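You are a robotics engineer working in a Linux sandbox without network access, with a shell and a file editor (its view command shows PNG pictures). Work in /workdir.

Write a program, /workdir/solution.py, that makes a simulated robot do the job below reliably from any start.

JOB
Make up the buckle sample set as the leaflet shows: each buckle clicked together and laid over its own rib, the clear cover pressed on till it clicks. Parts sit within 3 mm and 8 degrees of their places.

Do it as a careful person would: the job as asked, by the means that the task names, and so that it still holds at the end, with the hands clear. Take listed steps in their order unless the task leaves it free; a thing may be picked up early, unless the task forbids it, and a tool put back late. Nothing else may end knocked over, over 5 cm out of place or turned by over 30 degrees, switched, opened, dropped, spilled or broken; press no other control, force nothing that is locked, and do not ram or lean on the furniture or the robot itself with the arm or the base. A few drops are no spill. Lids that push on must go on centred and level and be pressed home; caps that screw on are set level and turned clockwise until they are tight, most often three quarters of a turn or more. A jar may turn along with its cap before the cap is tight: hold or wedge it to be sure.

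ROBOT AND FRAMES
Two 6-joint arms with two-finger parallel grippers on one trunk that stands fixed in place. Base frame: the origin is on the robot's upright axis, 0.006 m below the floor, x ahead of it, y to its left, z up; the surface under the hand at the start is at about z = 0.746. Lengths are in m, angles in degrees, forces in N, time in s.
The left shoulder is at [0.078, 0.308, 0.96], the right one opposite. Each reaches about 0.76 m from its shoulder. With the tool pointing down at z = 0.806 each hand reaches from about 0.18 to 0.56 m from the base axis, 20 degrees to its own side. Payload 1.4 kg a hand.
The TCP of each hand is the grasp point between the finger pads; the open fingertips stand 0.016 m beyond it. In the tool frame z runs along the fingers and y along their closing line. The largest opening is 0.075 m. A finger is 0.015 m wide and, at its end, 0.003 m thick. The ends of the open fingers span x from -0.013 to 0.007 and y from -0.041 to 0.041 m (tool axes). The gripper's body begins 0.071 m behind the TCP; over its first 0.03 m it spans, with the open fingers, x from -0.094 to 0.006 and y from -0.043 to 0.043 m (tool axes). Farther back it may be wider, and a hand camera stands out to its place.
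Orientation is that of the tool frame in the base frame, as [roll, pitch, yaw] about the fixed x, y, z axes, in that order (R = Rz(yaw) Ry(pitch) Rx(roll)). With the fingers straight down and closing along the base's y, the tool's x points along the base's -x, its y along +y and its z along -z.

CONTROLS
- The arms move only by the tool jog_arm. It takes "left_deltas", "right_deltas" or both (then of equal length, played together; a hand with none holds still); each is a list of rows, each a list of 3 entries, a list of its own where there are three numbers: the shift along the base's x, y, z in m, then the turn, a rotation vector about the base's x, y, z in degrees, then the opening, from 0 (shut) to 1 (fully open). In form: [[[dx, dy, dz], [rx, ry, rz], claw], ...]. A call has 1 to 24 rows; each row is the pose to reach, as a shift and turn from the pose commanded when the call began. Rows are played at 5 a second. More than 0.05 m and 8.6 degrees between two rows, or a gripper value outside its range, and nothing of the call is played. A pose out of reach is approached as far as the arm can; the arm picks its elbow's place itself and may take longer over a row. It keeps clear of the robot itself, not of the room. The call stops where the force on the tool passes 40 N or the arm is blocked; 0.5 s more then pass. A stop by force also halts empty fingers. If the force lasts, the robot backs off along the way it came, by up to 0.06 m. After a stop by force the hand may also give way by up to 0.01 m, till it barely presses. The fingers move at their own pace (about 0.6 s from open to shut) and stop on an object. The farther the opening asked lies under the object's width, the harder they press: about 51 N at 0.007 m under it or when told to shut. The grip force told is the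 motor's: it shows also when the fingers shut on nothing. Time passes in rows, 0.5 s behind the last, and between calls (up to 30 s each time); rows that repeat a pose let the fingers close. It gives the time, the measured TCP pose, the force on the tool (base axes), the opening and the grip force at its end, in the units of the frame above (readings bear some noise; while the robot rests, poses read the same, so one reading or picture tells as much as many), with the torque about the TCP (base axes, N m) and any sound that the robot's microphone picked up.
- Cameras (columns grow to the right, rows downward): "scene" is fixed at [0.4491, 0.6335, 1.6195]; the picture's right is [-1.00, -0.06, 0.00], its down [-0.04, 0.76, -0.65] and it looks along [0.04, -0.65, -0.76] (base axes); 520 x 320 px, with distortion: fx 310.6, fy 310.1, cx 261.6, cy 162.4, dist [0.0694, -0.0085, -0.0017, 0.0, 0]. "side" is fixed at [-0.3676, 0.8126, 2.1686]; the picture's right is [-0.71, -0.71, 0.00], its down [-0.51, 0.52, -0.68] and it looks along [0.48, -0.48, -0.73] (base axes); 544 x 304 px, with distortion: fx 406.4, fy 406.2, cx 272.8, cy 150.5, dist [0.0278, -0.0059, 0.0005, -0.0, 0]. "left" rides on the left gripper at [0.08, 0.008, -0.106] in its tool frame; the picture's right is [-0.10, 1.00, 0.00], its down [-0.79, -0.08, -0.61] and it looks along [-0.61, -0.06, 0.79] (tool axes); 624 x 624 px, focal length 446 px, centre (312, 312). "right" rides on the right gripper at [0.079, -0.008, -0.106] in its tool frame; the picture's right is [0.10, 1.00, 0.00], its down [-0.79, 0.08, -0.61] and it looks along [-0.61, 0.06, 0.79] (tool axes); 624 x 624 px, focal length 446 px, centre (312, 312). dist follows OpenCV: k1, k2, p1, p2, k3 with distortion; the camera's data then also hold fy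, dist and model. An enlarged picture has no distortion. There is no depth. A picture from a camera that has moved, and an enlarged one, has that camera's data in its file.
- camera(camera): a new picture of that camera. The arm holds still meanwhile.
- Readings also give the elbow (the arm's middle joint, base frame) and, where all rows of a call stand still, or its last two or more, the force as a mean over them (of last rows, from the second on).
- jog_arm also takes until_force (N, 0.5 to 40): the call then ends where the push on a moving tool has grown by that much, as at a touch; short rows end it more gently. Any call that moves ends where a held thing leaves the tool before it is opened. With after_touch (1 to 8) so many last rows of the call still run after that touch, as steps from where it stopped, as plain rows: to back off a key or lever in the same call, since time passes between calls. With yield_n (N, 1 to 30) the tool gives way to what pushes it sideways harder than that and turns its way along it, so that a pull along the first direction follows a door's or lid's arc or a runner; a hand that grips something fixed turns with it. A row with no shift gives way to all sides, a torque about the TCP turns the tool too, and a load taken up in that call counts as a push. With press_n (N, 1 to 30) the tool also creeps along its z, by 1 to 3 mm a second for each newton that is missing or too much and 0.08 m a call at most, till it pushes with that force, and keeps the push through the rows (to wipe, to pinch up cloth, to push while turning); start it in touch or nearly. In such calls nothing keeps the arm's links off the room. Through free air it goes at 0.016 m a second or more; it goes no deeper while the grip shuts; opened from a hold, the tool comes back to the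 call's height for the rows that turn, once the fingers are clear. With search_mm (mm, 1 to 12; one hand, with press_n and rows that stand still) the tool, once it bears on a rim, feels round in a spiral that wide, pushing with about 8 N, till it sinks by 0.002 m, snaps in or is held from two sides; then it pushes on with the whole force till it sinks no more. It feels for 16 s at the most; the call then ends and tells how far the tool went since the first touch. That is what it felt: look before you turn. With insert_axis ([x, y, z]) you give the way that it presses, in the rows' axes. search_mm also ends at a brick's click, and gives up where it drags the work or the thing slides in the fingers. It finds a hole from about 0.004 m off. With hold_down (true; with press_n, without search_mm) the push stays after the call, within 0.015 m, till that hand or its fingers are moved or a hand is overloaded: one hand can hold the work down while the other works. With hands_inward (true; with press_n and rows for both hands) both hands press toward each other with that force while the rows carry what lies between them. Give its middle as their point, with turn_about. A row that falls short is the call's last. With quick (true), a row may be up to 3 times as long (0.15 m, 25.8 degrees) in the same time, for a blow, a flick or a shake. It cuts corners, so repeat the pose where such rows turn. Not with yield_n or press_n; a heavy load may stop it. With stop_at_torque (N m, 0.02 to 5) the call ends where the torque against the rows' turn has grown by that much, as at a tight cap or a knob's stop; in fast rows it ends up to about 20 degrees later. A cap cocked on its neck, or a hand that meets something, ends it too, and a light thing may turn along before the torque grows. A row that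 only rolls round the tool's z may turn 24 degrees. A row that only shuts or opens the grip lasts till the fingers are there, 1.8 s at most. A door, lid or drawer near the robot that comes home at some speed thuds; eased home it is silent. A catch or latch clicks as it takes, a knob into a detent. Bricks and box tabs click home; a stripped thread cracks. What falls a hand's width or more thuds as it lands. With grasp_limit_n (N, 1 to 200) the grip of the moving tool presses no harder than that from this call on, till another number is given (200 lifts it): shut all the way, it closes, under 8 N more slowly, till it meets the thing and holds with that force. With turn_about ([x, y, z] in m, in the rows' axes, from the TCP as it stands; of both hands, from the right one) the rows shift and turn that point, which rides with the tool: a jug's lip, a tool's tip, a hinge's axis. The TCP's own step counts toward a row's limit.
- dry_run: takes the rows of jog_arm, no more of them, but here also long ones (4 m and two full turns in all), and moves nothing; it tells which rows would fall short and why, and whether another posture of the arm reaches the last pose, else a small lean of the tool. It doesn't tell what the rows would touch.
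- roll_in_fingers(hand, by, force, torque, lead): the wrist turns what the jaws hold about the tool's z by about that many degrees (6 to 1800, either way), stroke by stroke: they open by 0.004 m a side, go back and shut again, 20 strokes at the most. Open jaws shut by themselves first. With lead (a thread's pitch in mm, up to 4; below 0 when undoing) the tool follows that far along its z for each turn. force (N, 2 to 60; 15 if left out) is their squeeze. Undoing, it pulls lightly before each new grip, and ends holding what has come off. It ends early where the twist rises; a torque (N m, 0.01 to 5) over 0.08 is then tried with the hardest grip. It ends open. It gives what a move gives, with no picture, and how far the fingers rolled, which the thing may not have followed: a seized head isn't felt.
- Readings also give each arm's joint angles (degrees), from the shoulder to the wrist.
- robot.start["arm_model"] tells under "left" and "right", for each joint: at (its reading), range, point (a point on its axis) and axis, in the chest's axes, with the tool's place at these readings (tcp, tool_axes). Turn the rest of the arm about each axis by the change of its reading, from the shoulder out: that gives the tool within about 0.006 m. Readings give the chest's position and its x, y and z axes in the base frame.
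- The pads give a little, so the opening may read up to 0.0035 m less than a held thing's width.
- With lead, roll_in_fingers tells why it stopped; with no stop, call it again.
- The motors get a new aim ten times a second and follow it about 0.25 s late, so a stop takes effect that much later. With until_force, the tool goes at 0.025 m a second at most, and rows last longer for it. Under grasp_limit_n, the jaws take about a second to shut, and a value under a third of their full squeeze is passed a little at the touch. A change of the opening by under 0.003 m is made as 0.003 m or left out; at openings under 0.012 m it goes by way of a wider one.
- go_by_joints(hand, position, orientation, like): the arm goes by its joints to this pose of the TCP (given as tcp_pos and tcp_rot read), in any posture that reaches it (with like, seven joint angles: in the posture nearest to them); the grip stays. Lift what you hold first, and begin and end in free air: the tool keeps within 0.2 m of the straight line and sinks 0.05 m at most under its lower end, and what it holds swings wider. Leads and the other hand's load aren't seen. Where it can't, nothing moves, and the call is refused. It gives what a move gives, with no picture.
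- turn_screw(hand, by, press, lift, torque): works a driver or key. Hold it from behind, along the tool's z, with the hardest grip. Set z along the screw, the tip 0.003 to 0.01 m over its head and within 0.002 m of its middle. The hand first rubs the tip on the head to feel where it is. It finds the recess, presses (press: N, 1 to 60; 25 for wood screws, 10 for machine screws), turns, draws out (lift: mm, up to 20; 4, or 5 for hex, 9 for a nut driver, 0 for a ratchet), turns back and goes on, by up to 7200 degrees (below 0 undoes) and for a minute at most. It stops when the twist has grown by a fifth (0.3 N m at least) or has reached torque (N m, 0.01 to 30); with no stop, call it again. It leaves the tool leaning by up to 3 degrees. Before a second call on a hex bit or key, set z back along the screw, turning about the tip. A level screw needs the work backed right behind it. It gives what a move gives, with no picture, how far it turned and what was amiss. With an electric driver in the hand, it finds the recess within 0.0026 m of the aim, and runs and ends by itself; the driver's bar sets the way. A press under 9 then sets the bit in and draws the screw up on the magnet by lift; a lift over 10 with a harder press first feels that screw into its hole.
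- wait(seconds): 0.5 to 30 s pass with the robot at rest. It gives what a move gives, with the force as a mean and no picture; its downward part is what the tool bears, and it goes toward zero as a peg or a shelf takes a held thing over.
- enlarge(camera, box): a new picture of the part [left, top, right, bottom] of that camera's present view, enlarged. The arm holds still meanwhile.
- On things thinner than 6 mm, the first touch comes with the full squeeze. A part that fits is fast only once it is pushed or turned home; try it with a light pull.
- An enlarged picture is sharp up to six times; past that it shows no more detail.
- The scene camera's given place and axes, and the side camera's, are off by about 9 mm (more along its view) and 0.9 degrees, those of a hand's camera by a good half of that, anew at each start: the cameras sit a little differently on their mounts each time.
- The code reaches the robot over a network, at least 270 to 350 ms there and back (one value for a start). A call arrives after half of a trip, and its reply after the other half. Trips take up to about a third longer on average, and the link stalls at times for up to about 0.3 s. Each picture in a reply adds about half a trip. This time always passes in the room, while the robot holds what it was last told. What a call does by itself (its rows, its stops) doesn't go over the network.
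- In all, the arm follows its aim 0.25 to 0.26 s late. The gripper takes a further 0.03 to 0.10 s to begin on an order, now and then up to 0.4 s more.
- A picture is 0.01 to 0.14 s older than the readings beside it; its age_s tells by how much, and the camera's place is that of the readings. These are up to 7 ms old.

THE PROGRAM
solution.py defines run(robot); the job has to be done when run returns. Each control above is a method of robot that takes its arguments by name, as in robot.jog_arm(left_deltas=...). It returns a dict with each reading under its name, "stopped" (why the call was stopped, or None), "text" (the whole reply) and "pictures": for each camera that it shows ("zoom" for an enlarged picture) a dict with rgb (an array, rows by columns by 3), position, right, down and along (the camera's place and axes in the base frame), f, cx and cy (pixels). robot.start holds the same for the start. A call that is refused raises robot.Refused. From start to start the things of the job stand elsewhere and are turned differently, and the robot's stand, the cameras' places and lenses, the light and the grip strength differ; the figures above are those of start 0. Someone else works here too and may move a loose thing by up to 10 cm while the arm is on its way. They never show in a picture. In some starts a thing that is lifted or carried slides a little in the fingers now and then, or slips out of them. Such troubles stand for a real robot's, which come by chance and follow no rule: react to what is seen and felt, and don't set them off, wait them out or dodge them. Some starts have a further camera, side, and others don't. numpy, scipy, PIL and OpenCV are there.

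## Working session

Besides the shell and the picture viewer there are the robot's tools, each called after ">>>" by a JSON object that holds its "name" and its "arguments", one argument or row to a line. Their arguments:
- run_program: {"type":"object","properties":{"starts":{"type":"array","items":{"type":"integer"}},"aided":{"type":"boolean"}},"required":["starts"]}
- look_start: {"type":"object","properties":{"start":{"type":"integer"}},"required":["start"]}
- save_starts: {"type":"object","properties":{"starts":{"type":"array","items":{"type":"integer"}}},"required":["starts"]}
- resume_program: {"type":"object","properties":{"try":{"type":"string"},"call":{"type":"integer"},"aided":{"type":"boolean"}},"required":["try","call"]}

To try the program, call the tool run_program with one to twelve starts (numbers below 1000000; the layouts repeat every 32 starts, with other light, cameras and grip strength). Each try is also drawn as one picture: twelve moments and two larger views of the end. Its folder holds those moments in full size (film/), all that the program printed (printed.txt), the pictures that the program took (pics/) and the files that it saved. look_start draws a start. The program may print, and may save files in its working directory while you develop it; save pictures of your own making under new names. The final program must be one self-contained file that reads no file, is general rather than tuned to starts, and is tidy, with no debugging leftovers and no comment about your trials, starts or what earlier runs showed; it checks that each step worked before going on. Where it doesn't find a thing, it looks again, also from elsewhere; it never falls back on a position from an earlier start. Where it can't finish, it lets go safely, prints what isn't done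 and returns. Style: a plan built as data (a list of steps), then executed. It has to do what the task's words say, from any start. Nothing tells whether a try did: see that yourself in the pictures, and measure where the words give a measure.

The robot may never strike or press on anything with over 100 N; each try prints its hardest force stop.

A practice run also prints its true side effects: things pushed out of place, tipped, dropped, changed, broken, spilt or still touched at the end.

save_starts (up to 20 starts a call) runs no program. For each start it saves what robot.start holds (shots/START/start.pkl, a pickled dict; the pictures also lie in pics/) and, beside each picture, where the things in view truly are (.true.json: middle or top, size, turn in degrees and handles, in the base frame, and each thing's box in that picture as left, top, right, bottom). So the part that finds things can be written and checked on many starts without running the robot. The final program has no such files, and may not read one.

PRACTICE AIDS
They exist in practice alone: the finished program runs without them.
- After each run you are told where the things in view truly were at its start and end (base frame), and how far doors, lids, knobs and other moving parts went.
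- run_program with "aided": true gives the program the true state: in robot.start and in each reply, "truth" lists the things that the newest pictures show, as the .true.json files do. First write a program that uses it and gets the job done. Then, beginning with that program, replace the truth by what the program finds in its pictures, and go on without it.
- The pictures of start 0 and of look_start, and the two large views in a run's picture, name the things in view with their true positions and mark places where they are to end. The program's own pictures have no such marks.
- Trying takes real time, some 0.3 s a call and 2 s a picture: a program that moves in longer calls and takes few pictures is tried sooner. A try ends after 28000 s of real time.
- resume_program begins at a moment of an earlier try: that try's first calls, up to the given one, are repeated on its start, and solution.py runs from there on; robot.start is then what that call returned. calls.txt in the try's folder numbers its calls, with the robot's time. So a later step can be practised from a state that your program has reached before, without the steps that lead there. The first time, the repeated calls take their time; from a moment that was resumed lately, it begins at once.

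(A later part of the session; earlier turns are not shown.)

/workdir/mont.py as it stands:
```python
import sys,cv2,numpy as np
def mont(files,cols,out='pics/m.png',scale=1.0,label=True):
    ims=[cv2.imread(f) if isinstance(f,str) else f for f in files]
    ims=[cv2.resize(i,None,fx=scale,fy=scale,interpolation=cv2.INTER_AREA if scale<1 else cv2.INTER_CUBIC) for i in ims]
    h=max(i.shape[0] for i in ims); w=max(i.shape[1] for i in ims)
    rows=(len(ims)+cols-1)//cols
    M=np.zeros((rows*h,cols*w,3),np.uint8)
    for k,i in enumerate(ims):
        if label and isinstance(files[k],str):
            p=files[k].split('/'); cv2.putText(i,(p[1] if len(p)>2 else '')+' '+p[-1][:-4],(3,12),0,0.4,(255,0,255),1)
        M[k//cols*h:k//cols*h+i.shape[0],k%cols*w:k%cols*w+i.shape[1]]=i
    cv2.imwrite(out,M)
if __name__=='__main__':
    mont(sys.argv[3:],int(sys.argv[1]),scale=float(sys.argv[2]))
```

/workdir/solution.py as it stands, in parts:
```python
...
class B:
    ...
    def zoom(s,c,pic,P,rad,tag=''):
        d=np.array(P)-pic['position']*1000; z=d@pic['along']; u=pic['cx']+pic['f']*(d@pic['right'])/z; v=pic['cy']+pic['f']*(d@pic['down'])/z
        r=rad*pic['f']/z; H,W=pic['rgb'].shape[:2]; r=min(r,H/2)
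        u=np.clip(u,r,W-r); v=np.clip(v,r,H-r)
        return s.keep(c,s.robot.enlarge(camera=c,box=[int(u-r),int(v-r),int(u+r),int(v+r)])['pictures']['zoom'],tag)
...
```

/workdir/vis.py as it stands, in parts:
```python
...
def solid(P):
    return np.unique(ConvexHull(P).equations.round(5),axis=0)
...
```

View /workdir/pics/m.png

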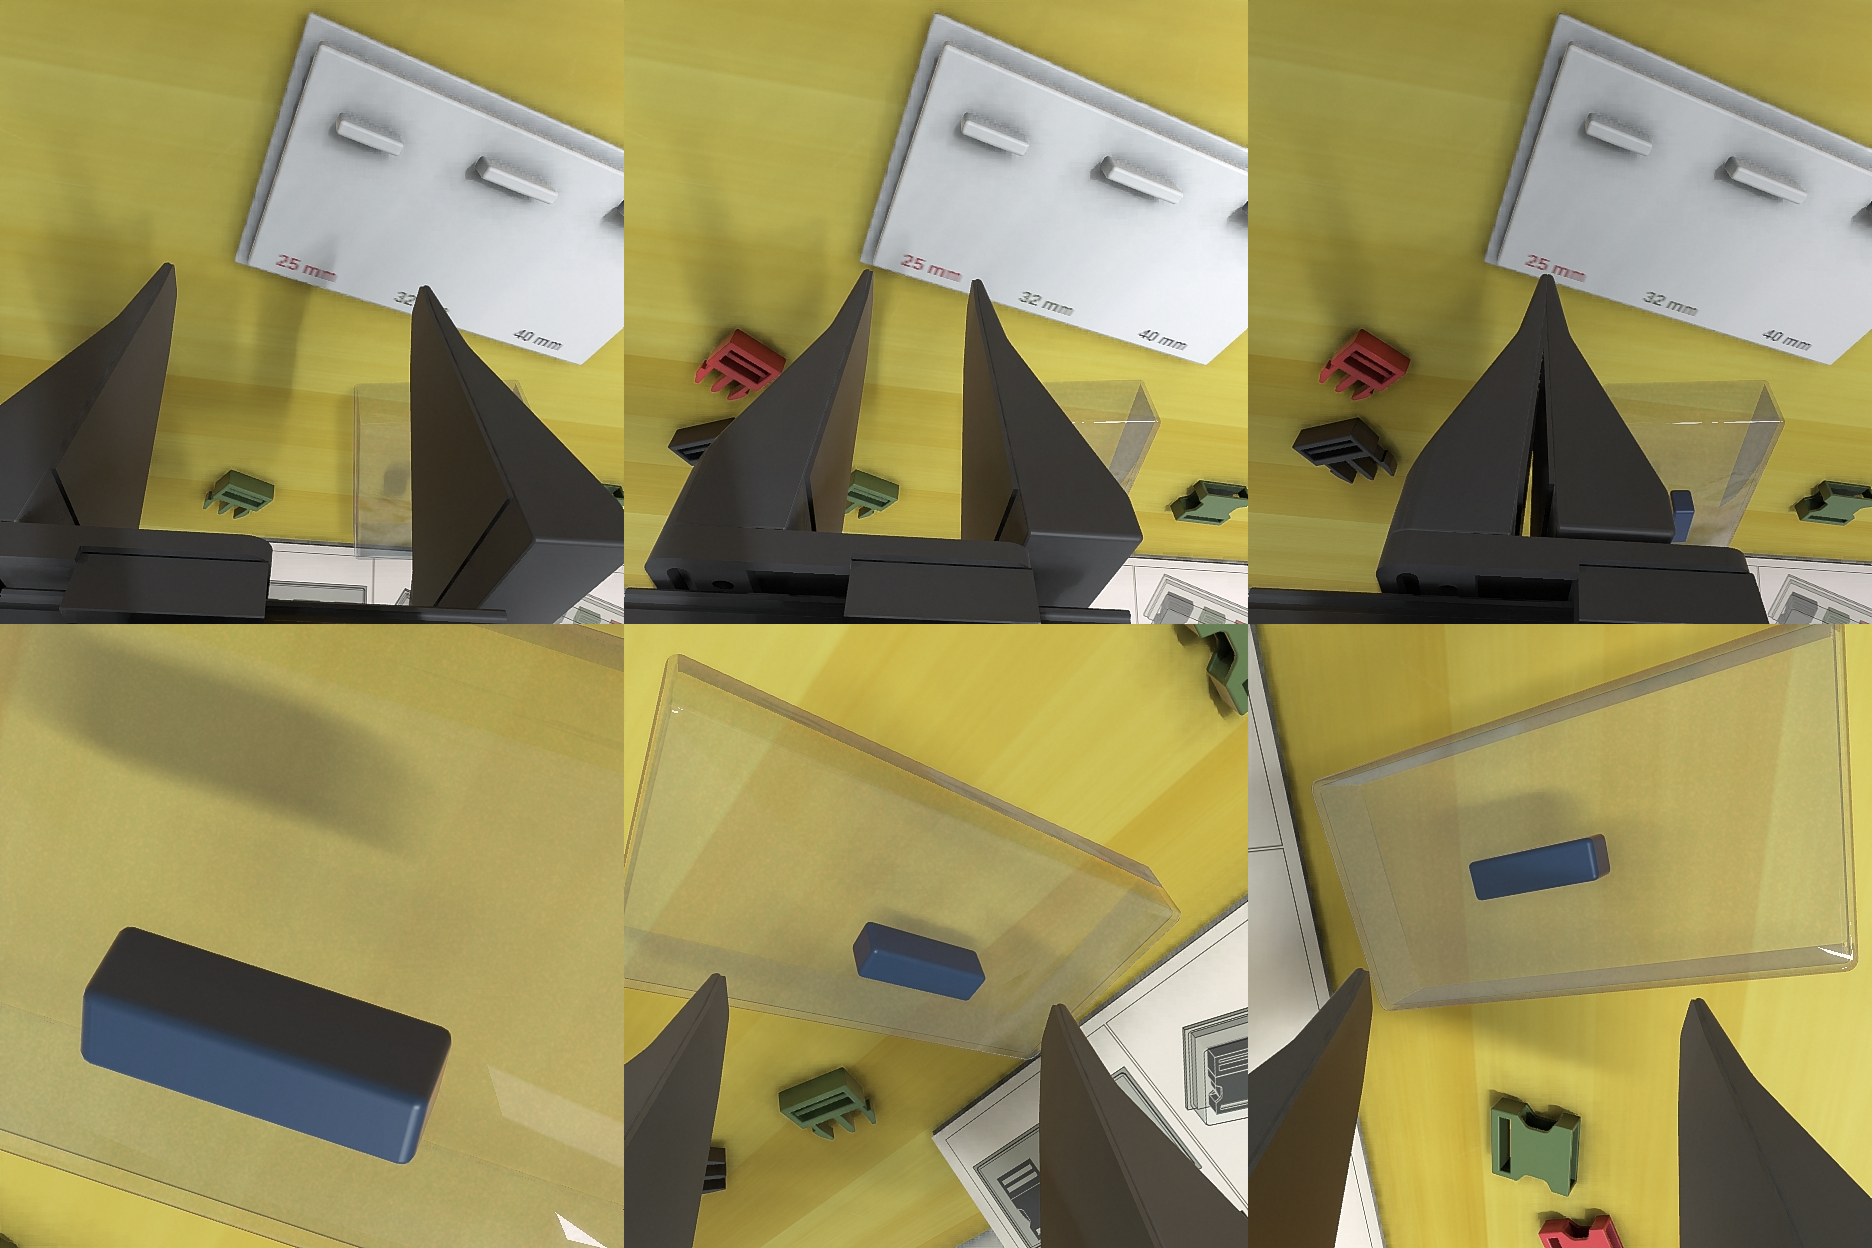

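```bash
cd /workdir; mkdir -p src; cat > src/a_geom.py <<'E'
"""Makes up the buckle sample set: housings over their ribs, tongues clicked in, cover pressed on.

Lengths are in mm and angles in degrees. Poses are 4 x 4 matrices. Every thing has its origin on
its underside, with z up and, once assembled, y pointing from the base's labels to its ribs.
"""
import itertools

import cv2
import numpy as np
from scipy.spatial import ConvexHull
from scipy.spatial.transform import Rotation

inv, norm = np.linalg.inv, np.linalg.norm


# ---------------------------------------------------------------- poses

def shift(x=0.0, y=0.0, z=0.0):
    T = np.eye(4)
    T[:3, 3] = x, y, z
    return T


def turn(axis, angle):
    c, s = np.cos(np.radians(angle)), np.sin(np.radians(angle))
    i, j = (axis + 1) % 3, (axis + 2) % 3
    T = np.eye(4)
    T[i, i], T[i, j], T[j, i], T[j, j] = c, -s, s, c
    return T


def rx(angle):
    return turn(0, angle)


def ry(angle):
    return turn(1, angle)


def rz(angle):
    return turn(2, angle)


def pose(rotation, position):
    T = shift(*position)
    T[:3, :3] = rotation
    return T


def apply(T, points):
    return np.asarray(points, float) @ T[:3, :3].T + T[:3, 3]


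def twist(x):
    return pose(Rotation.from_rotvec(x[3:], degrees=True).as_matrix(), x[:3])


def untwist(T):
    return np.r_[T[:3, 3], Rotation.from_matrix(T[:3, :3]).as_rotvec(degrees=True)]


def offset(A, B):
    """Shift and turn of pose B from pose A, in A's axes."""
    return untwist(inv(A) @ B)


def yaw_of(T):
    return np.degrees(np.arctan2(T[1, 0], T[0, 0]))


def level(T):
    return shift(*T[:3, 3]) @ rz(yaw_of(T))


def wrap(angle, period=360):
    return (angle + period / 2) % period - period / 2


def unit(v):
    return v / np.maximum(norm(v, axis=-1, keepdims=True), 1e-9)


# ---------------------------------------------------------------- kinematics

SIDE = {"left": 1, "right": -1}
UPPER_ARM, FOREARM, WRIST = 264.0, np.hypot(245, 60), 74.0
STRAIGHT = np.degrees(np.arctan2(60, 245))          # elbow angle of the stretched arm
WRIST_TO_TCP = np.array([44.0, 0.0, 166.3])
JOINT_MIN = np.array([-120, -60, STRAIGHT + 12, -88, -88, -118])
JOINT_MAX = np.array([120, 118, 160, 88, 88, 118])
DOWN = ry(180)                                      # fingers down, camera toward the robot
TIP = 16.0                                          # fingertips beyond the TCP


def shoulder(hand):
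    return np.array([60.0, 300.0 * SIDE[hand], 960.0])


def chain(hand, q):
    """Frames at the shoulder, elbow, forearm's end, wrist and TCP."""
    A = shift(*shoulder(hand)) @ rz(q[0]) @ shift(20) @ ry(q[1])
    B = A @ shift(z=UPPER_ARM) @ ry(q[2] - STRAIGHT)
    C = B @ shift(z=FOREARM) @ ry(q[3] + STRAIGHT - 90)
    D = C @ shift(WRIST) @ rz(q[4]) @ rx(q[5]) @ ry(90)
    return A, B, C, D, D @ shift(*WRIST_TO_TCP)


def forward(hand, q):
    return chain(hand, q)[-1]


def inverse(hand, T):
    """Joint angles for a TCP pose, or None beyond the arm's length."""
    w = apply(T, -WRIST_TO_TCP) - shoulder(hand)
    azimuth = np.arctan2(w[1], w[0])
    M = rz(-np.degrees(azimuth)) @ T @ ry(-90)
    pitch = np.arctan2(-M[2, 0], M[0, 0])
    r, z = np.hypot(w[0], w[1]) - 20 - WRIST * np.cos(pitch), w[2] + WRIST * np.sin(pitch)
    cosine = (r * r + z * z - UPPER_ARM ** 2 - FOREARM ** 2) / (2 * UPPER_ARM * FOREARM)
    if abs(cosine) > 1:
        return None
    bend = np.arccos(cosine)
    lean = np.arctan2(r, z) - np.arctan2(FOREARM * np.sin(bend), UPPER_ARM + FOREARM * cosine)
    q = np.degrees([azimuth, lean, bend, pitch - lean - bend,
                    np.arcsin(np.clip(M[1, 0], -1, 1)), np.arctan2(-M[1, 2], M[1, 1])])
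    return q + [0, 0, STRAIGHT, 90 - STRAIGHT, 0, 0]


def leeway(hand, *poses):
    """Least distance of any joint from its limit over these poses; negative out of reach."""
    least = np.inf
    for T in poses:
        q = inverse(hand, T)
        if q is None:
            return -90.0
        least = min(least, (q - JOINT_MIN).min(), (JOINT_MAX - q).min())
    return least


E
cat > src/b_fit.py <<'E'
# ---------------------------------------------------------------- pictures and edge fitting

class View:
    """A picture without distortion and the pose of its camera."""

    def __init__(self, picture, camera=None, screens=()):
        self.rgb = picture["rgb"].astype(np.float32)
        self.f = picture["f"]
        self.centre = np.array([picture["cx"], picture["cy"]]) - 0.5
        self.camera = camera_pose(picture) if camera is None else camera
        self.eye = self.camera[:3, 3]
        self.size = np.array(self.rgb.shape[1::-1])
        self.screens = list(screens)                # (solids, pose) of what hides the room
        if picture.get("dist") is not None:
            K = np.array([[self.f, 0, self.centre[0]], [0, self.f, self.centre[1]], [0, 0, 1]])
            lens = K.copy()
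            lens[1, 1] = picture.get("fy", self.f)
            self.rgb = cv2.undistort(self.rgb, lens, np.array(picture["dist"], float), None, K)

    def project(self, points):
        c = (np.asarray(points) - self.eye) @ self.camera[:3, :3]
        return self.centre + self.f * c[..., :2] / np.maximum(c[..., 2:], 1)

    def on_plane(self, pixels, z):
        flat = (np.asarray(pixels, float) - self.centre) / self.f
        rays = np.concatenate([flat, np.ones_like(flat[..., :1])], -1) @ self.camera[:3, :3].T
        return self.eye + rays * (z - self.eye[2]) / np.minimum(rays[..., 2:], -1e-3)

    def shows(self, points, screens=(), border=4):
        pixels = self.project(points)
        seen = ((pixels > border) & (pixels < self.size - 1 - border)).all(1)
        for solids, X in self.screens + list(screens):
            back = inv(X)
            seen &= ~crossed(solids, apply(back, self.eye), apply(back, points), -1.2, 10)
        return seen


def camera_pose(picture):
    axes = np.column_stack([picture["right"], picture["down"], picture["along"]])
    return pose(Rotation.from_matrix(axes).as_matrix(), 1000 * np.array(picture["position"]))


def sample(image, pixels):
    pixels = pixels.astype(np.float32)
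    return cv2.remap(image, pixels[..., 0], pixels[..., 1], cv2.INTER_LINEAR,
                     borderMode=cv2.BORDER_REPLICATE)


def hull(points):
    return np.unique(ConvexHull(points).equations.round(4), axis=0)


def prism(polygon, z0, z1):
    return hull([(x, y, z) for x, y in polygon for z in (z0, z1)])


def rect(x0, x1, y0, y1):
    return [(x0, y0), (x1, y0), (x1, y1), (x0, y1)]


def mirrored(points):
    return [(-x, y) for x, y in points[::-1]]


def crossed(solids, eye, points, shrink, reach):
    """Whether each ray from the eye, `reach` times as far as its point, meets a convex solid."""
    hit = np.zeros(len(points), bool)
    for planes in solids:
        slope = (points - eye) @ planes[:, :3].T
        slope[np.abs(slope) < 1e-9] = 1e-9
        t = -(planes[:, :3] @ eye + planes[:, 3] + shrink) / slope
        enters = np.maximum(np.where(slope < 0, t, 0).max(1), 0)
        hit |= enters < np.minimum(np.where(slope > 0, t, reach).min(1), reach)
    return hit


class Shape:
    """Points along a thing's edges, with the convex solids that hide some of them from view.

    Each edge has a `tone`, a mix of red, green and blue that rises outward where the edge is part
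    of the outline. Edges marked `inner` also count where they lie in front of the thing itself.
    """

    def __init__(self, spacing):
        self.spacing, self.solids, self.rows = spacing, [], np.zeros((0, 17))

    def edge(self, a, b, face, side, tone, fillet=0.0, inner=False):
        a, b = np.array(a, float), np.array(b, float)
        count = max(1, int(round(norm(b - a) / self.spacing)))
        points = a + np.outer((np.arange(count) + 0.5) / count, b - a)
        rest = np.r_[unit(b - a), face, side, tone, fillet, inner]
        self.rows = np.vstack([self.rows, np.hstack([points, np.tile(rest, (count, 1))])])

    def rim(self, polygon, z, up, tone, fillet=0.0, inner=False, closed=True):
        """Level edges round an anticlockwise polygon (clockwise for a hole)."""
        for a, b in zip(polygon, polygon[1:] + polygon[:1] * closed):
            side = unit(np.array([b[1] - a[1], a[0] - b[0], 0.0]))
            self.edge((*a, z), (*b, z), (0, 0, up), side, tone, fillet, inner)

    def posts(self, corners, z0, z1, tone, fillet):
        middle = np.mean(corners, axis=0)
        for corner in corners:
            sx, sy = np.sign(corner - middle)
            self.edge((*corner, z0 + 1), (*corner, z1 - 1), (sx, 0, 0), (0, sy, 0), tone, fillet)

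    def box(self, corners, z0, z1, tone, fillet):
        self.rim(corners, z1, 1, tone, fillet)
        self.rim(corners, z0, -1, tone, fillet)
        self.posts(corners, z0, z1, tone, fillet)

    def seen_from(self, view, X, screens):
        """Visible edge points, their directions, outward normals, tones and outline flags."""
        points, along, face, side, tone = (self.rows[:, i:i + 3] for i in range(0, 15, 3))
        fillet, inner = self.rows[:, 15], self.rows[:, 16] > 0
        eye = apply(inv(X), view.eye)
        rays = unit(points - eye)
        across = np.cross(along, rays)
        out = unit(across)
        bulge = (out * (face + side)).sum(1)
        out *= np.where(bulge < 0, -1, 1)[:, None]
        keep = ((rays * face).sum(1) * (rays * side).sum(1) < 0) & (norm(across, axis=1) > 0.3)
        keep &= view.shows(apply(X, points), screens)
        keep[keep] = ~crossed(self.solids, eye, points[keep], 0.1, 1)
        outline = keep.copy()
        outline[keep] = ~crossed(self.solids, eye, (points + 0.9 * out)[keep], 0, 10)
        keep &= outline | inner
        tone = np.where(outline[:, None], tone, [-0.5, -0.5, -0.5])
        points = points + out * (fillet * (1 - np.abs(bulge)))[:, None]
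        return points[keep], along[keep], out[keep], tone[keep], outline[keep], keep


def find_edges(view, shape, X, reach, screens=()):
    """Looks across each visible edge point, `reach` mm either way, for the step in the picture.

    Gives the points, their normals, the steps' offsets and contrasts, pixels per mm and the
    outline flags.
    """
    points, along, out, tone, outline, _ = shape.seen_from(view, X, screens)
    if len(points) < 8:
        return None
    pixels = view.project(apply(X, points))
    tangent = unit(view.project(apply(X, points + 0.1 * along)) - pixels)
    normal = (view.project(apply(X, points + 0.1 * out)) - pixels) / 0.1
    normal -= tangent * (normal * tangent).sum(1, keepdims=True)
    scale = np.maximum(norm(normal, axis=1), 1e-3)
    half = int(np.clip(reach * np.median(scale), 3, 70))
    steps = np.arange(-half - 3, half + 4)
    lines = pixels[:, None] + steps[None, :, None] * unit(normal)[:, None]
    colours = sum(sample(view.rgb, lines + k * tangent[:, None]) for k in (-2, -1, 0, 1, 2)) / 5
    profile = np.einsum("nsc,nc->ns", colours, tone).astype(np.float32)
    profile = cv2.GaussianBlur(profile, (9, 1), 0.7 + half / 40, borderType=cv2.BORDER_REPLICATE)
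    slope = (profile[:, 2:] - profile[:, :-2])[:, 1:-1]
    light = cv2.blur(colours.max(2), (9, 1), borderType=cv2.BORDER_REPLICATE)[:, 3:-3] + 25
    before, here, after = slope[:, :-2], slope[:, 1:-1], slope[:, 2:]
    contrast = np.where((here >= before) & (here > after), np.maximum(here, 0) / light, 0)
    best = np.arange(len(points)), (contrast * np.exp(-(steps[3:-3] / half) ** 2)).argmax(1)
    fine = 0.5 * (after - before)[best] / np.maximum((2 * here - before - after)[best], 1e-6)
    found = (best[1] - half + np.clip(fine, -0.5, 0.5)) / scale
    return points, out, found, contrast[best], scale, outline


class Fit:
    """The pose of a shape that best explains a view, starting from a guess.

    `spread` is how far the pose may be expected to lie from `prior`, along and about its own axes.
    `score` is the share of the visible edges that were found where the pose puts them.
    """

    def __init__(self, view, shape, guess, spread, reaches, screens=(), prior=None, marks=None):
        self.pose, self.score, self.count, self.cov = guess, 0.0, 0, np.diag(np.square(spread))
        prior = guess if prior is None else prior
        stiffness = np.diag(1 / np.square(np.array(spread, float)))
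        for reach in reaches:
            edges = find_edges(view, shape, self.pose, reach, screens)
            if edges is None:
                return
            points, out, found, contrast, scale, outline = edges
            trust = np.minimum(contrast / max(np.median(contrast), 0.03), 1) ** 2
            trust *= np.where(outline, 1, 0.5)
            if marks is not None and reach <= 3:
                for mark in marks(view, self.pose, screens):
                    points, out, found, trust, scale = (
                        np.concatenate([old, [new]])
                        for old, new in zip((points, out, found, trust, scale), mark))
            A = np.hstack([out, np.radians(np.cross(points, out))])
            pull = stiffness @ offset(self.pose, prior)
            step = np.zeros(6)
            for softness in (1.0, 0.5, 0.3, 0.2, 0.2):
                miss = (found - A @ step) / np.maximum(softness * reach, 0.6 / scale)
                weight = trust * scale ** 2 / (1 + miss ** 2) ** 2 / (2 + 3 * reach ** 2)
                information = A.T @ (A * weight[:, None]) + stiffness
                step = np.linalg.solve(information, A.T @ (weight * found) + pull)
            self.pose = self.pose @ twist(step)
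            self.cov = inv(information)
        edges = find_edges(view, shape, self.pose, 2.0, screens)
        if edges is not None:
            _, _, found, contrast, scale, _ = edges
            hits = (np.abs(found) < np.maximum(0.45, 0.9 / scale)) & (contrast > 0.025)
            self.score, self.count = hits.mean(), len(hits)


E
cat > dev.py <<'E'
import glob,pickle,json
for f in sorted(glob.glob('/workdir/src/*.py')): exec(compile(open(f).read(),f,'exec'))
import mont
np.set_printoptions(precision=2,suppress=True,linewidth=170)
def loadpic(f):
    p=json.load(open(f[:-4]+'.json'));p['rgb']=cv2.imread(f)[...,::-1].copy();return p
def draw(view,shape,X,screens=(),img=None,k=1,col=(255,0,255),gamma=0.7):
    if img is None: img=cv2.resize((255*(np.clip(view.rgb[...,::-1],0,255)/255)**gamma).astype(np.uint8),None,fx=k,fy=k,interpolation=cv2.INTER_CUBIC)
    P,_,_,_,o,_=shape.seen_from(view,X,screens)
    for p,oo in zip(view.project(apply(X,P)),o): cv2.circle(img,tuple(int(a) for a in ((p+.5)*k-.5)*16),14,col if oo else (255,255,0),-1,cv2.LINE_AA,4)
    return img
def truepose(t): return shift(t['centre'][0]*1000,t['centre'][1]*1000,t['foot_top_z'][0]*1000)@rz(t['yaw'])
def calibrate(build,p,items,free,rounds=4,reach=(2,1),sp=(30,30,30,8,8,20),wp=0.3):
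    """items: [view,X,screens]; joint Gauss-Newton over shape parameters and poses"""
    from scipy.spatial import cKDTree
    p=dict(p)
    for it in range(rounds):
        S=build(**p); dS=[]
        for n in free:
            S2=build(**{**p,n:p[n]+0.01}); i=cKDTree(S2.rows[:,:12]*([1]*3+[5]*9)).query(S.rows[:,:12]*([1]*3+[5]*9))[1]
            dS.append((S2.rows[i]-S.rows)/0.01)
        H=np.eye(len(free))*wp; g=np.zeros(len(free)); sc=[];rs=[]
        for item in items:
            v,X,scr=item[:3]; F=Fit(v,S,X,sp,reach,scr); item[1]=X=F.pose; sc.append(F.score)
            e=find_edges(v,S,X,reach[0] if it<rounds/2 else reach[-1],scr)
            if e is None: continue
            P,o,d,c,s,ol=e; keep=S.seen_from(v,X,scr)[5]
            A=np.hstack([o,np.radians(np.cross(P,o))]); bul=np.abs((o*(S.rows[keep,6:9]+S.rows[keep,9:12])).sum(1))
            Bm=np.stack([(D[keep,:3]*o).sum(1)+D[keep,15]*(1-bul) for D in dS],1)
            w=np.minimum(c/0.06,1)**2/(1+(d/(0.8 if it<rounds/2 else 0.3))**2)**2; J=np.hstack([A,Bm]); M=J.T@(J*w[:,None]); r=J.T@(w*d); M[:6,:6]+=np.eye(6)*1e-3
            K=M[6:,:6]@inv(M[:6,:6]); H+=M[6:,6:]-K@M[:6,6:]; g+=r[6:]-K@r[:6]; rs.append(np.median(np.abs(d)))
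        x=np.linalg.solve(H,g)
        for n,a in zip(free,x): p[n]=round(float(p[n]+a),2)
    print({n:p[n] for n in free}); print('  score',np.sort(sc)[:12],'med',np.median(sc).round(2),'res',np.median(rs).round(3))
    return p
E
cat > c1.py <<'E'
from dev import *
DARK=(0.5,0.5,0)
def read(r,h): return pose(Rotation.from_euler('xyz',r[h+'_tcp_rot'],degrees=True).as_matrix(),np.array(r[h+'_tcp_pos'])*1000)
S=[pickle.load(open(f'shots/{s}/start.pkl','rb')) for s in range(32)]
D=[s for s in pickle.load(open('runs/008_start7/data.pkl','rb'))['shots'] if s['tag']=='finger']
for h,ref in (('right',D[0]),('left',D[4])):
    C=twist(np.mean([untwist(inv(read(s,h))@camera_pose(s['pictures'][h])) for s in S],0)); print(h,untwist(C))
    tips=[]
    for s in S+[dict(pictures={h:ref['pic']})]:
        im=s['pictures'][h]['rgb'].astype(float); L=im[...,:2].mean(2)
        m=((L<0.55*np.median(L[:250]))&(im[...,2]>0.5*L)).astype(np.uint8); m=cv2.morphologyEx(m,cv2.MORPH_OPEN,np.ones((3,3)))
        n,l=cv2.connectedComponents(m); m=l==np.bincount(l[500:][m[500:]>0]).argmax()
        o=[]
        for a,b in ((130,260),(370,500)):
            ys,xs=np.nonzero(m[200:,a:b]); y=ys.min(); o+=[xs[ys<=y+1].mean()+a,y+200]
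        tips.append(o)
    tips=np.array(tips); good=(np.abs(np.abs(tips[:,1]-tips[:,3])-21)<6)&(np.abs(tips[:,2]-tips[:,0]-245)<25)
    print(good.sum(),tips[good].mean(0),tips[good].std(0),tips[good].min(0),tips[good].max(0),tips[-1],np.std(tips[good,2]-tips[good,0]))
    v=View(ref['pic'],C); m=tips[good].mean(0).reshape(2,2)
    def rays(p): return np.c_[(np.array(p)-v.centre)/v.f,np.ones(len(p))]@C[:3,:3].T
    r=rays(m); P=v.eye+r*(16-v.eye[2])/r[:,2:]; print(P)
    from scipy.optimize import least_squares
    d=least_squares(lambda d:(v.project(P-d)-tips[-1].reshape(2,2)).ravel(),np.zeros(3)).x; print('delta',d)
    if h=='right':
        e=v.eye+d
        for y,pts in ((-37.5,[(173,264),(177,295),(160,405),(139,528),(120,350),(55,467)]),(37.5,[(420,287),(412,317),(412,450),(412,605),(510,497),(535,541)])):
            r=rays(pts); print((e+r*(y-e[1])/r[:,1:2]).round(1).tolist())
        r=rays([(166,263),(140,291),(115,320),(0,402),(429,285),(468,345),(615,510),(270,540),(0,521),(400,607)]); x=np.array([3,4,5.5,6,3,5.5,6,6,6,6])[:,None]; print((e+r*(x-e[0])/r[:,:1]).round(1).tolist())
E
python3 c1.py
```

```text
right [  78.31   -8.66 -106.62  -30.56  -27.72   81.1 ]Traceback (most recent call last):
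  File "/workdir/c1.py", line 15, in <module>
    ys,xs=np.nonzero(m[200:,a:b]); y=ys.min(); o+=[xs[ys<=y+1].mean()+a,y+200]
                                     ~~~~~~^^
    return umr_minimum(a, axis, None, out, keepdims, initial, where)
ValueError: zero-size array to reduction operation minimum which has no identity
```

```bash
cd /workdir; sed -i 's/y=ys.min(); o+=\[xs\[ys<=y+1\].mean()+a,y+200\]/y=ys.min() if len(ys) else 0; o+=[xs[ys<=y+1].mean()+a if len(ys) else 0,y+200]/; s/im\[...,2\]>0.5\*L/im[...,2]>0.4*L/; s/L<0.55/L<0.6/' c1.py; python3 c1.py
```

```text
right [  78.31   -8.66 -106.62  -30.56  -27.72   81.1 ]
21 [186.   252.1  433.07 272.81] [ 9.75 11.55  9.8  11.43] [166.82 231.   409.91 253.  ] [203.12 274.   452.79 295.  ] [166.82 264.   425.   286.  ] 10.172453558367359
[[  3.58 -41.11  16.  ]
 [  3.6   38.47  16.  ]]
delta [0.33 4.12 7.46]
[[7.6, -37.5, 10.3], [-3.8, -37.5, 10.9], [-22.7, -37.5, -16.0], [-39.1, -37.5, -42.7], [13.1, -37.5, -31.9], [14.9, -37.5, -60.0]]
[[2.1, 37.5, 17.3], [-9.4, 37.5, 16.4], [-34.9, 37.5, -17.2], [-60.1, 37.5, -50.5], [8.5, 37.5, -57.0], [10.8, 37.5, -65.7]]
[[3.0, -41.8, 17.6], [4.0, -44.5, 1.0], [5.5, -46.0, -13.7], [6.0, -58.4, -41.3], [3.0, 40.2, 17.5], [5.5, 43.3, -13.2], [6.0, 58.2, -57.0], [6.0, -4.1, -65.2], [6.0, -46.1, -64.3], [6.0, 15.6, -74.0]]
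left [  79.71    7.7  -106.17  -28.45  -31.36   91.77]
22 [191.99 272.23 439.15 251.32] [13.37 11.79 13.03 12.91] [163.21 251.   414.2  229.  ] [216.8  298.   465.33 280.  ] [202.54 274.   456.2  256.  ] 9.617683039912261
[[  5.41 -38.53  16.  ]
 [  5.45  40.69  16.  ]]
delta [-0.47 -4.33  3.41]
```

```bash
cd /workdir; cat > c2.py <<'E'
from dev import *
import time
DARK=(0.5,0.5,-0.2)
def read(r,h): return pose(Rotation.from_euler('xyz',r[h+'_tcp_rot'],degrees=True).as_matrix(),np.array(r[h+'_tcp_pos'])*1000)
def fingers(w=75,xn0=3.5,xf0=-7,xf1=-29,xf2=-52,t0=3,t1=7,t2=21,xn1=6,xn2=7,zt=16,z1=-13,zf=16):
    S=Shape(1.0)
    for s in (1,-1):
        y=s*w/2
        S.edge((xn0,y,zt),(xn0,y+s*t0,zt),(1,0,0),(0,0,1),DARK)
        S.edge((xn0,y,zt),(xf0,y,zf),(0,-s,0),(0,0,1),DARK)
        S.spacing=2
        for a,b in (((xf0,y,zf),(xf1,y,-16)),((xf1,y,-16),(xf2,y,-46))): S.edge(a,b,(0,-s,0),(-.8,0,.6),DARK)
        for a,b in (((xn0,y+s*t0,zt),(xn1,y+s*t1,z1)),((xn1,y+s*t1,z1),(xn2,y+s*t2,-50))): S.edge(a,b,(1,0,0),(0,s,0.2),DARK)
        S.spacing=1
    return S
items=[]
for s in range(32):
    st=pickle.load(open(f'shots/{s}/start.pkl','rb'))
    for h in SIDE: items.append([View(st['pictures'][h],inv(read(st,h))@camera_pose(st['pictures'][h])),np.eye(4),()])
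p=dict(xn0=3.5,xf0=-7,xf1=-29,xf2=-52,t0=3,t1=7,t2=21,xn1=6,xn2=7,zt=16,z1=-13,zf=16)
sp=(5,5,5,.5,.5,.5)
for it in range(4):
    S=fingers(**p)
    for i in items:
        i[1]=max((Fit(i[0],S,g,sp,(8,5,3,2,1),prior=np.eye(4)) for g in (i[1],np.eye(4))),key=lambda f:f.score).pose
    p=calibrate(fingers,p,items,[k for k in p if k not in('zt','xn0')],sp=(5,5,5,.1,.1,.5))
    X=np.array([untwist(i[1]) for i in items]); print(X.mean(0),X.std(0),np.abs(X).max(0),'L',X[::2].mean(0))
D=[s for s in pickle.load(open('runs/008_start7/data.pkl','rb'))['shots'] if s['tag']=='finger']
ims=[]
for s in D:
    v=View(s['pic'],inv(s['T'])@camera_pose(s['pic'])); S=fingers(s['w']*1000,**p); F=Fit(v,S,np.eye(4),sp,(8,5,3,2,1,1)); print(untwist(F.pose),F.score); ims.append(draw(v,S,F.pose)[200:])
mont.mont([ims[0],ims[6]],2)
E
time python3 c2.py
```

```text
{'xf0': -8.96, 'xf1': -31.96, 'xf2': -50.96, 't0': 2.76, 't1': 5.06, 't2': 15.48, 'xn1': 7.41, 'xn2': 10.59, 'z1': -16.01, 'zf': 15.95}
  score [0.31 0.78 0.79 0.8  0.82 0.86 0.86 0.88 0.88 0.88 0.88 0.89] med 0.93 res 0.083
[ 2.71  0.05 -1.86 -0.03 -0.07  0.04] [4.92 3.5  5.96 0.28 0.13 0.39] [14.53  8.04 19.51  0.74  0.33  1.14] L [ 2.97  1.02 -1.77  0.06 -0.1  -0.23]
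{'xf0': -9.21, 'xf1': -31.03, 'xf2': -49.58, 't0': 2.94, 't1': 4.82, 't2': 14.37, 'xn1': 8.45, 'xn2': 12.43, 'z1': -16.77, 'zf': 15.39}
  score [0.82 0.83 0.85 0.87 0.87 0.88 0.89 0.9  0.9  0.9  0.9  0.9 ] med 0.94 res 0.068
[ 1.81  0.09 -1.53 -0.06 -0.07  0.  ] [5.35 3.5  6.02 0.51 0.3  0.26] [15.06  8.06 19.33  1.2   0.75  0.83] L [ 2.24  1.14 -1.51  0.33 -0.11  0.04]
{'xf0': -9.36, 'xf1': -30.18, 'xf2': -48.28, 't0': 3.04, 't1': 4.79, 't2': 14.03, 'xn1': 9.06, 'xn2': 13.59, 'z1': -16.99, 'zf': 14.9}
  score [0.76 0.79 0.81 0.82 0.83 0.85 0.85 0.85 0.85 0.87 0.87 0.87] med 0.92 res 0.091
[ 1.3   0.09 -1.34 -0.06  0.29  0.  ] [5.35 3.5  6.03 0.54 0.29 0.28] [15.65  8.07 19.17  1.22  0.93  0.93] L [ 1.74  1.14 -1.31  0.36  0.25  0.07]
{'xf0': -9.47, 'xf1': -29.47, 'xf2': -47.23, 't0': 3.12, 't1': 4.79, 't2': 13.96, 'xn1': 9.55, 'xn2': 14.37, 'z1': -17.18, 'zf': 14.4}
  score [0.64 0.68 0.7  0.7  0.7  0.74 0.76 0.76 0.79 0.79 0.79 0.81] med 0.89 res 0.108
[ 0.86  0.1  -1.16 -0.06  0.55  0.02] [5.31 3.5  6.02 0.49 0.22 0.29] [16.04  8.06 19.03  1.11  0.99  0.93] L [ 1.28  1.11 -1.13  0.32  0.51  0.03]
[-0.24 -5.53 -8.16 -0.4   0.75  0.14] 0.9821428571428571
[ 0.41 -5.66 -8.66 -0.47  0.01  0.03] 0.9764705882352941
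[ 1.28 -5.58 -7.71 -0.29 -0.11 -0.15] 0.7352941176470589
[-1.93 -5.35 -0.93  0.03 -0.02 -0.23] 0.5327868852459017
[ 2.42  5.16 -4.04 -0.01  0.8   0.08] 0.9467455621301775
[ 3.1   5.07 -4.65  0.09  0.19  0.  ] 0.9647058823529412
[ 3.92  5.24 -4.13  0.12 -0.34 -0.14] 0.6882352941176471
[ 2.02  5.06  1.91  0.04 -0.05  0.07] 0.32786885245901637
real	0m10.157s
user	0m9.945s
sys	0m0.278s
```

View /workdir/pics/m.png

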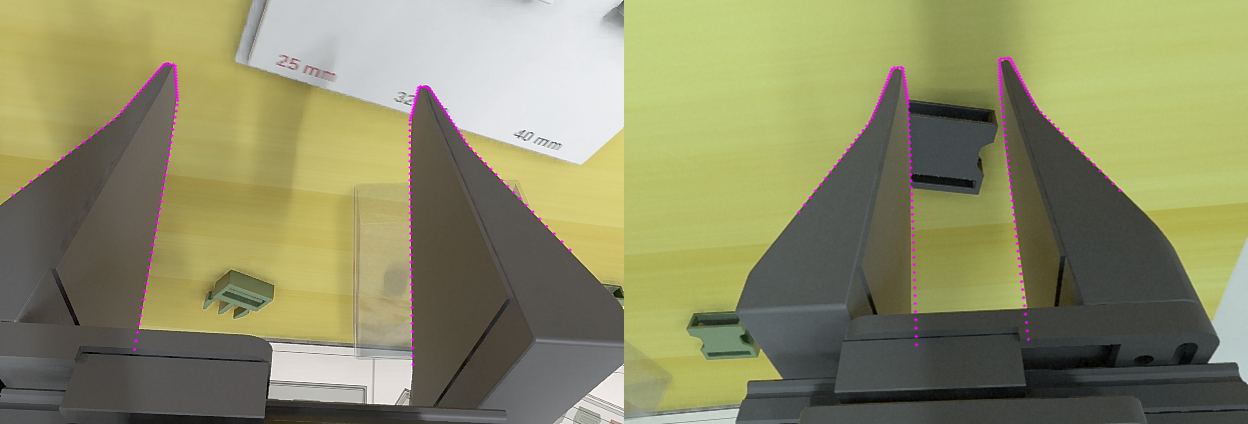

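```bash
cd /workdir; python3 - <<'E'
s=open('dev.py').read()
s=s[:s.index('def calibrate')]+'''
def calibrate(build,p,items,free,rounds=6,reach=(2,1),sp=(30,30,30,8,8,20),wp=0.3):
    """items: [view,X,screens,kwargs,prior]; joint Gauss-Newton over shape parameters and poses"""
    from scipy.spatial import cKDTree
    p=dict(p); Wp=np.diag(0.02/np.square(np.array(sp,float)))
    for it in range(rounds):
        cache={}
        def get(kw):
            key=str(kw)
            if key not in cache:
                S=build(**p,**kw); dS=[]
                for n in free:
                    for e in (0.003,-0.003):
                        S2=build(**{**p,n:p[n]+e},**kw)
                        if len(S2.rows)==len(S.rows): break
                    dS.append((S2.rows-S.rows)/e if len(S2.rows)==len(S.rows) else 0*S.rows)
                cache[key]=S,dS
            return cache[key]
        H=np.eye(len(free))*wp; g=np.zeros(len(free)); sc=[];rs=[];back=[]
        for item in items:
            v,X,scr,kw,pr=item; S,dS=get(kw)
            e=find_edges(v,S,X,reach[0] if it<rounds/2 else reach[-1],scr)
            if e is None: continue
            P,o,d,c,s,ol=e; keep=S.seen_from(v,X,scr)[5]; sc.append(np.mean((np.abs(d)<np.maximum(.45,.9/s))&(c>.025)))
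            A=np.hstack([o,np.radians(np.cross(P,o))]); bul=np.abs((o*(S.rows[keep,6:9]+S.rows[keep,9:12])).sum(1))
            Bm=np.stack([(D[keep,:3]*o).sum(1)+D[keep,15]*(1-bul) for D in dS],1)
            w=np.minimum(c/0.06,1)**2/(1+(d/(1.0 if it<rounds/2 else 0.3))**2)**2; J=np.hstack([A,Bm]); M=J.T@(J*w[:,None]); r=J.T@(w*d); M[:6,:6]+=Wp; r[:6]+=Wp@offset(X,pr)
            K=M[6:,:6]@inv(M[:6,:6]); H+=M[6:,6:]-K@M[:6,6:]; g+=r[6:]-K@r[:6]; rs.append(np.median(np.abs(d))); back.append((item,M,r))
        x=np.linalg.solve(H,g)
        for item,M,r in back: item[1]=item[1]@twist(np.linalg.solve(M[:6,:6],r[:6]-M[:6,6:]@x))
        for n,a in zip(free,x): p[n]=round(float(p[n]+a),2)
    print(', '.join(f'{n}={p[n]}' for n in free)); print('  score',np.sort(sc)[:8],'med',np.median(sc).round(2),'res',np.median(rs).round(3))
    return p
def read(r,h): return pose(Rotation.from_euler('xyz',r[h+'_tcp_rot'],degrees=True).as_matrix(),np.array(r[h+'_tcp_pos'])*1000)
'''
open('dev.py','w').write(s)
s=open('c2.py').read()
s=s[:s.index('items=[]')].replace('zf=16):','zf=16,g=0):').replace('y=s*w/2','y=s*(w/2+g)').replace('-46','-38')+'''
items=[]
for s in range(32):
    st=pickle.load(open(f'shots/{s}/start.pkl','rb'))
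    for h in SIDE: items.append([View(st['pictures'][h],inv(read(st,h))@camera_pose(st['pictures'][h])),np.eye(4),(),dict(w=75),np.eye(4)])
D=[s for s in pickle.load(open('runs/008_start7/data.pkl','rb'))['shots'] if s['tag']=='finger']
more=[[View(s['pic'],inv(s['T'])@camera_pose(s['pic'])),np.eye(4),(),dict(w=s['w']*1000),np.eye(4)] for s in D if s['w']>0.01]
p=dict(xn0=5.5,xf0=-7,xf1=-30,xf2=-44,t0=2.8,t1=5,t2=15.5,xn1=9.4,xn2=12.6,zt=16,z1=-16,zf=16,g=0)
sp=(5,3.5,6,.35,.35,.35)
for it in range(3):
    for i in items+more:
        i[1]=max((Fit(i[0],fingers(**p,**i[3]),g,sp,(8,5,3,2,1),prior=np.eye(4)) for g in (i[1],np.eye(4))),key=lambda f:f.score).pose
    p=calibrate(fingers,p,items+[list(m) for m in more*5]+more,[k for k in p if k not in('zt',)],sp=sp,rounds=10,wp=0.1)
    X=np.array([untwist(i[1]) for i in items]); print(X.mean(0),X.std(0),np.abs(X).max(0),'L',X[::2].mean(0))
for m in more: print(m[3],untwist(m[1]))
'''
open('c2.py','w').write(s)
E
time python3 c2.py
```

```text
xn0=4.32, xf0=-8.63, xf1=-30.8, xf2=-44.04, t0=2.86, t1=6.08, t2=16.96, xn1=7.47, xn2=10.81, z1=-15.48, zf=15.64, g=0.7
  score [0.29 0.52 0.55 0.82 0.82 0.82 0.82 0.82] med 0.99 res 0.046
[-0.11  0.03  0.92 -0.07  0.38 -0.  ] [5.05 3.36 6.13 0.48 0.42 0.32] [12.4   6.38 17.59  1.14  1.19  0.91] L [0.1  0.89 1.02 0.28 0.33 0.09]
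xn0=3.99, xf0=-8.93, xf1=-31.12, xf2=-44.37, t0=2.86, t1=6.09, t2=16.99, xn1=7.13, xn2=10.47, z1=-15.45, zf=15.64, g=0.72
  score [0.49 0.82 0.82 0.82 0.82 0.82 0.82 0.85] med 0.99 res 0.044
[ 0.24  0.03  0.59 -0.07  0.37 -0.01] [5.24 3.51 5.99 0.48 0.44 0.32] [12.68  8.02 17.52  1.14  1.2   0.91] L [0.55 0.99 0.79 0.27 0.33 0.1 ]
xn0=3.82, xf0=-9.1, xf1=-31.31, xf2=-44.54, t0=2.86, t1=6.08, t2=16.94, xn1=6.98, xn2=10.34, z1=-15.5, zf=15.64, g=0.73
  score [0.82 0.82 0.82 0.82 0.82 0.82 0.85 0.91] med 0.99 res 0.045
[ 0.27  0.11  0.82 -0.07  0.38 -0.  ] [5.57 3.52 6.17 0.48 0.42 0.31] [17.23  8.02 17.5   1.14  1.2   0.91] L [0.7  0.99 0.82 0.28 0.32 0.1 ]
{'w': 75.0} [-1.02 -5.44 -6.56 -0.36  0.05  0.16]
{'w': 53.0} [-1.28 -5.51 -6.01 -0.4  -0.66  0.11]
{'w': 30.0} [-2.12 -5.46 -4.17 -0.44 -1.45 -0.44]
{'w': 75.0} [ 1.76  5.13 -2.22 -0.02  0.21  0.16]
{'w': 53.0} [ 1.49  5.06 -1.77  0.03 -0.48  0.23]
{'w': 30.0} [ 0.82  5.14 -0.24  0.15 -1.2   0.71]
real	0m9.577s
user	0m9.398s
sys	0m0.302s
```

```bash
cd /workdir; sed -i 's/zf=16,g=0):/zf=16,g=0,g1=0,g2=0,gf=0):/; s/(xf1,y,-16)/(xf1,y+s*g1,-16)/g; s/(xf2,y,-38)/(xf2,y+s*g2,-38)/; s/(xf0,y,zf)/(xf0,y+s*gf,zf)/g; s/zf=16,g=0)$/zf=16,g=0,g1=0.5,g2=1,gf=0)/; s/for it in range(3)/for it in range(5)/' c2.py; python3 c2.py | tail -9
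```

```text
xn0=3.5, xf0=-8.83, xf1=-34.63, xf2=-54.92, t0=2.87, t1=7.46, t2=22.79, xn1=4.2, xn2=4.56, z1=-12.52, zf=14.27, g=0.9, g1=0.61, g2=2.18, gf=-0.39
  score [0.85 0.89 0.89 0.89 0.89 0.89 0.89 0.9 ] med 0.98 res 0.03
[ 0.38  0.12  1.31 -0.04  0.1   0.  ] [5.64 3.55 6.21 0.3  0.31 0.3 ] [17.29  7.98 17.11  0.93  0.83  0.8 ] L [ 0.81  0.84  1.3  -0.07  0.06  0.01]
{'w': 75.0} [-0.94 -5.36 -6.14 -0.2  -0.08  0.21]
{'w': 53.0} [-1.57 -5.43 -5.29 -0.2  -0.06  0.2 ]
{'w': 30.0} [-2.91 -5.3  -3.32 -0.14 -0.04  0.22]
{'w': 75.0} [ 1.86  5.07 -1.73 -0.17 -0.06  0.12]
{'w': 53.0} [ 1.24  4.98 -0.96 -0.16 -0.08  0.1 ]
{'w': 30.0} [-0.09  5.02  1.1  -0.14 -0.01  0.17]
```

```bash
cd /workdir; sed -i "s/zf=16,g=0,g1=0.5/zf=16,g=0.25,g1=0.5/; s/not in('zt',)/not in('zt','g')/" c2.py; python3 c2.py | tail -9
cat > c3.py <<'E'
from dev import *
WHITE=(0.15,0.15,-1)
def hand_solids(w):
    out=[prism(rect(-94,6,-75,75),-100,-64)]
    for s in (1,-1):
        lv=[[(x,s*(w/2+y),z) for x in (xn,xf) for y in (g,t)] for z,xn,xf,g,t in ((16,3.5,-8.5,0,3),(-13,4.5,-32.5,0.5,8),(-70,6,-82,2,32))]
        out+=[hull(lv[0]+lv[1]),hull(lv[1]+lv[2])]
    return out
exec(open('c2.py').read().split('items=[]')[0].split('import time')[1])
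FP=dict(xn0=3.5, xf0=-8.83, xf1=-34.63, xf2=-54.92, t0=2.87, t1=7.46, t2=22.79, xn1=4.2, xn2=4.56, z1=-12.52, zf=14.27, g=0.25, g1=0.61, g2=2.18, gf=-0.39)
def mounts(start):
    st=pickle.load(open(f'shots/{start}/start.pkl','rb')); M={}
    for h in SIDE:
        C=inv(read(st,h))@camera_pose(st['pictures'][h]); F=Fit(View(st['pictures'][h],C),fingers(75,**FP),np.eye(4),(6,4,6,.3,.3,.3),(12,8,5,3,2,1,1)); M[h]=inv(F.pose)@C; assert F.score>.8
    return M
def views(run,start,tags):
    M=mounts(start)
    for s in pickle.load(open(f'runs/{run}_start{start}/data.pkl','rb'))['shots']:
        if s['tag'] in tags: s['start']=start; yield s,View(s['pic'],s['T']@M[s['h']],[(hand_solids(s['w']*1000),s['T'])])
def base(zf=3,dx=97,dy=49,zd=11,r=0.5,ribs=True,zr=25,t=5,x0=-70,x1=-8,x2=62,y0=25,y1=27,y2=29,cut=3,rr=0.8):
    S=Shape(2.5)
    S.rim(rect(-102,102,-54,54),zf,1,WHITE,r); S.rim(rect(-dx,dx,-dy,dy),zd,1,WHITE,r)
    S.solids=[prism(rect(-102,102,-54,54),zf-0.3,zf),prism(rect(-dx,dx,-dy,dy),zf-0.3,zd)]
    S.rim(rect(-102,102,-54,54),zf-0.3,-1,WHITE,0)
    S.spacing=1.5
    for x,y,w in ((x0,y0,25),(x1,y1,32),(x2,y2,40)):
        R=rect(x-(w-cut)/2,x+(w-cut)/2,y-t/2,y+t/2); S.solids.append(prism(R,zd-1,zr))
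    return S
if __name__=='__main__':
    items=[];meta=[]
    for start in (1,3):
        for s,v in views('005',start,['base']):
            X=truepose(s['truth']['grey sample base']); F=Fit(v,base(),X,(20,20,10,4,4,5),(30,20,12,8,5,3,2)); items.append([v,F.pose,(),{},X]); meta.append(s)
    p=dict(zf=3,dx=97,dy=49,zd=11)
    p=calibrate(base,p,items,['dx','dy','zd'],reach=(3,1),rounds=8)
    pickle.dump([(m['start'],m['h'],m['T'],m['cmd'],i[1],i[4]) for m,i in zip(meta,items)],open('basefits.pkl','wb'))
    xs=np.arange(-105,105,0.125);ys=np.arange(57,-57,-0.125);x,y=np.meshgrid(xs,ys)
    def orth(z,rows,grad):
        O=[]
        for v,X,*_ in items[::2]:
            o=sample(v.rgb,v.project(apply(X,np.dstack([x[rows],y[rows],0*x[rows]+z])))); o=o/np.median(o[:,200:-200],(0,1))
            O.append(o)
        return np.clip((np.median(O,0)-1)*grad+200,0,255).astype(np.uint8)[...,::-1]
    im=np.vstack([orth(p['zd'],slice(0,340),300),orth(p['zd'],slice(730,None),200),orth(p['zd']+10,slice(160,310),400),orth(p['zd']+12,slice(160,310),400),orth(p['zd']+14,slice(160,310),400)])
    cv2.imwrite('pics/m.png',im)
E
python3 c3.py
```

```text
xn0=5.26, xf0=-7.15, xf1=-33.23, xf2=-53.66, t0=2.83, t1=7.38, t2=23.02, xn1=5.83, xn2=6.18, z1=-11.75, zf=14.54, g1=0.76, g2=2.37, gf=-0.29
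  score [0.86 0.88 0.88 0.88 0.88 0.88 0.88 0.9 ] med 0.97 res 0.029
[-0.13  0.11 -0.76 -0.04  0.12 -0.  ] [5.55 3.52 6.12 0.3  0.31 0.3 ] [17.6   8.02 18.89  0.9   0.86  0.82] L [ 0.31  0.95 -0.77 -0.06  0.08  0.02]
{'w': 75.0} [-1.43 -5.42 -8.1  -0.2  -0.06  0.2 ]
{'w': 53.0} [-1.58 -5.51 -7.99 -0.2  -0.06  0.2 ]
{'w': 30.0} [-1.73 -5.43 -7.86 -0.16 -0.19  0.19]
{'w': 75.0} [ 1.35  5.11 -3.76 -0.16 -0.05  0.13]
{'w': 53.0} [ 1.18  5.03 -3.72 -0.16 -0.08  0.11]
{'w': 30.0} [ 1.04  5.12 -3.59 -0.14 -0.15  0.18]
dx=100.58, dy=52.73, zd=6.27
  score [0.52 0.58 0.65 0.67 0.75 0.75 0.76 0.77] med 0.91 res 0.05
```

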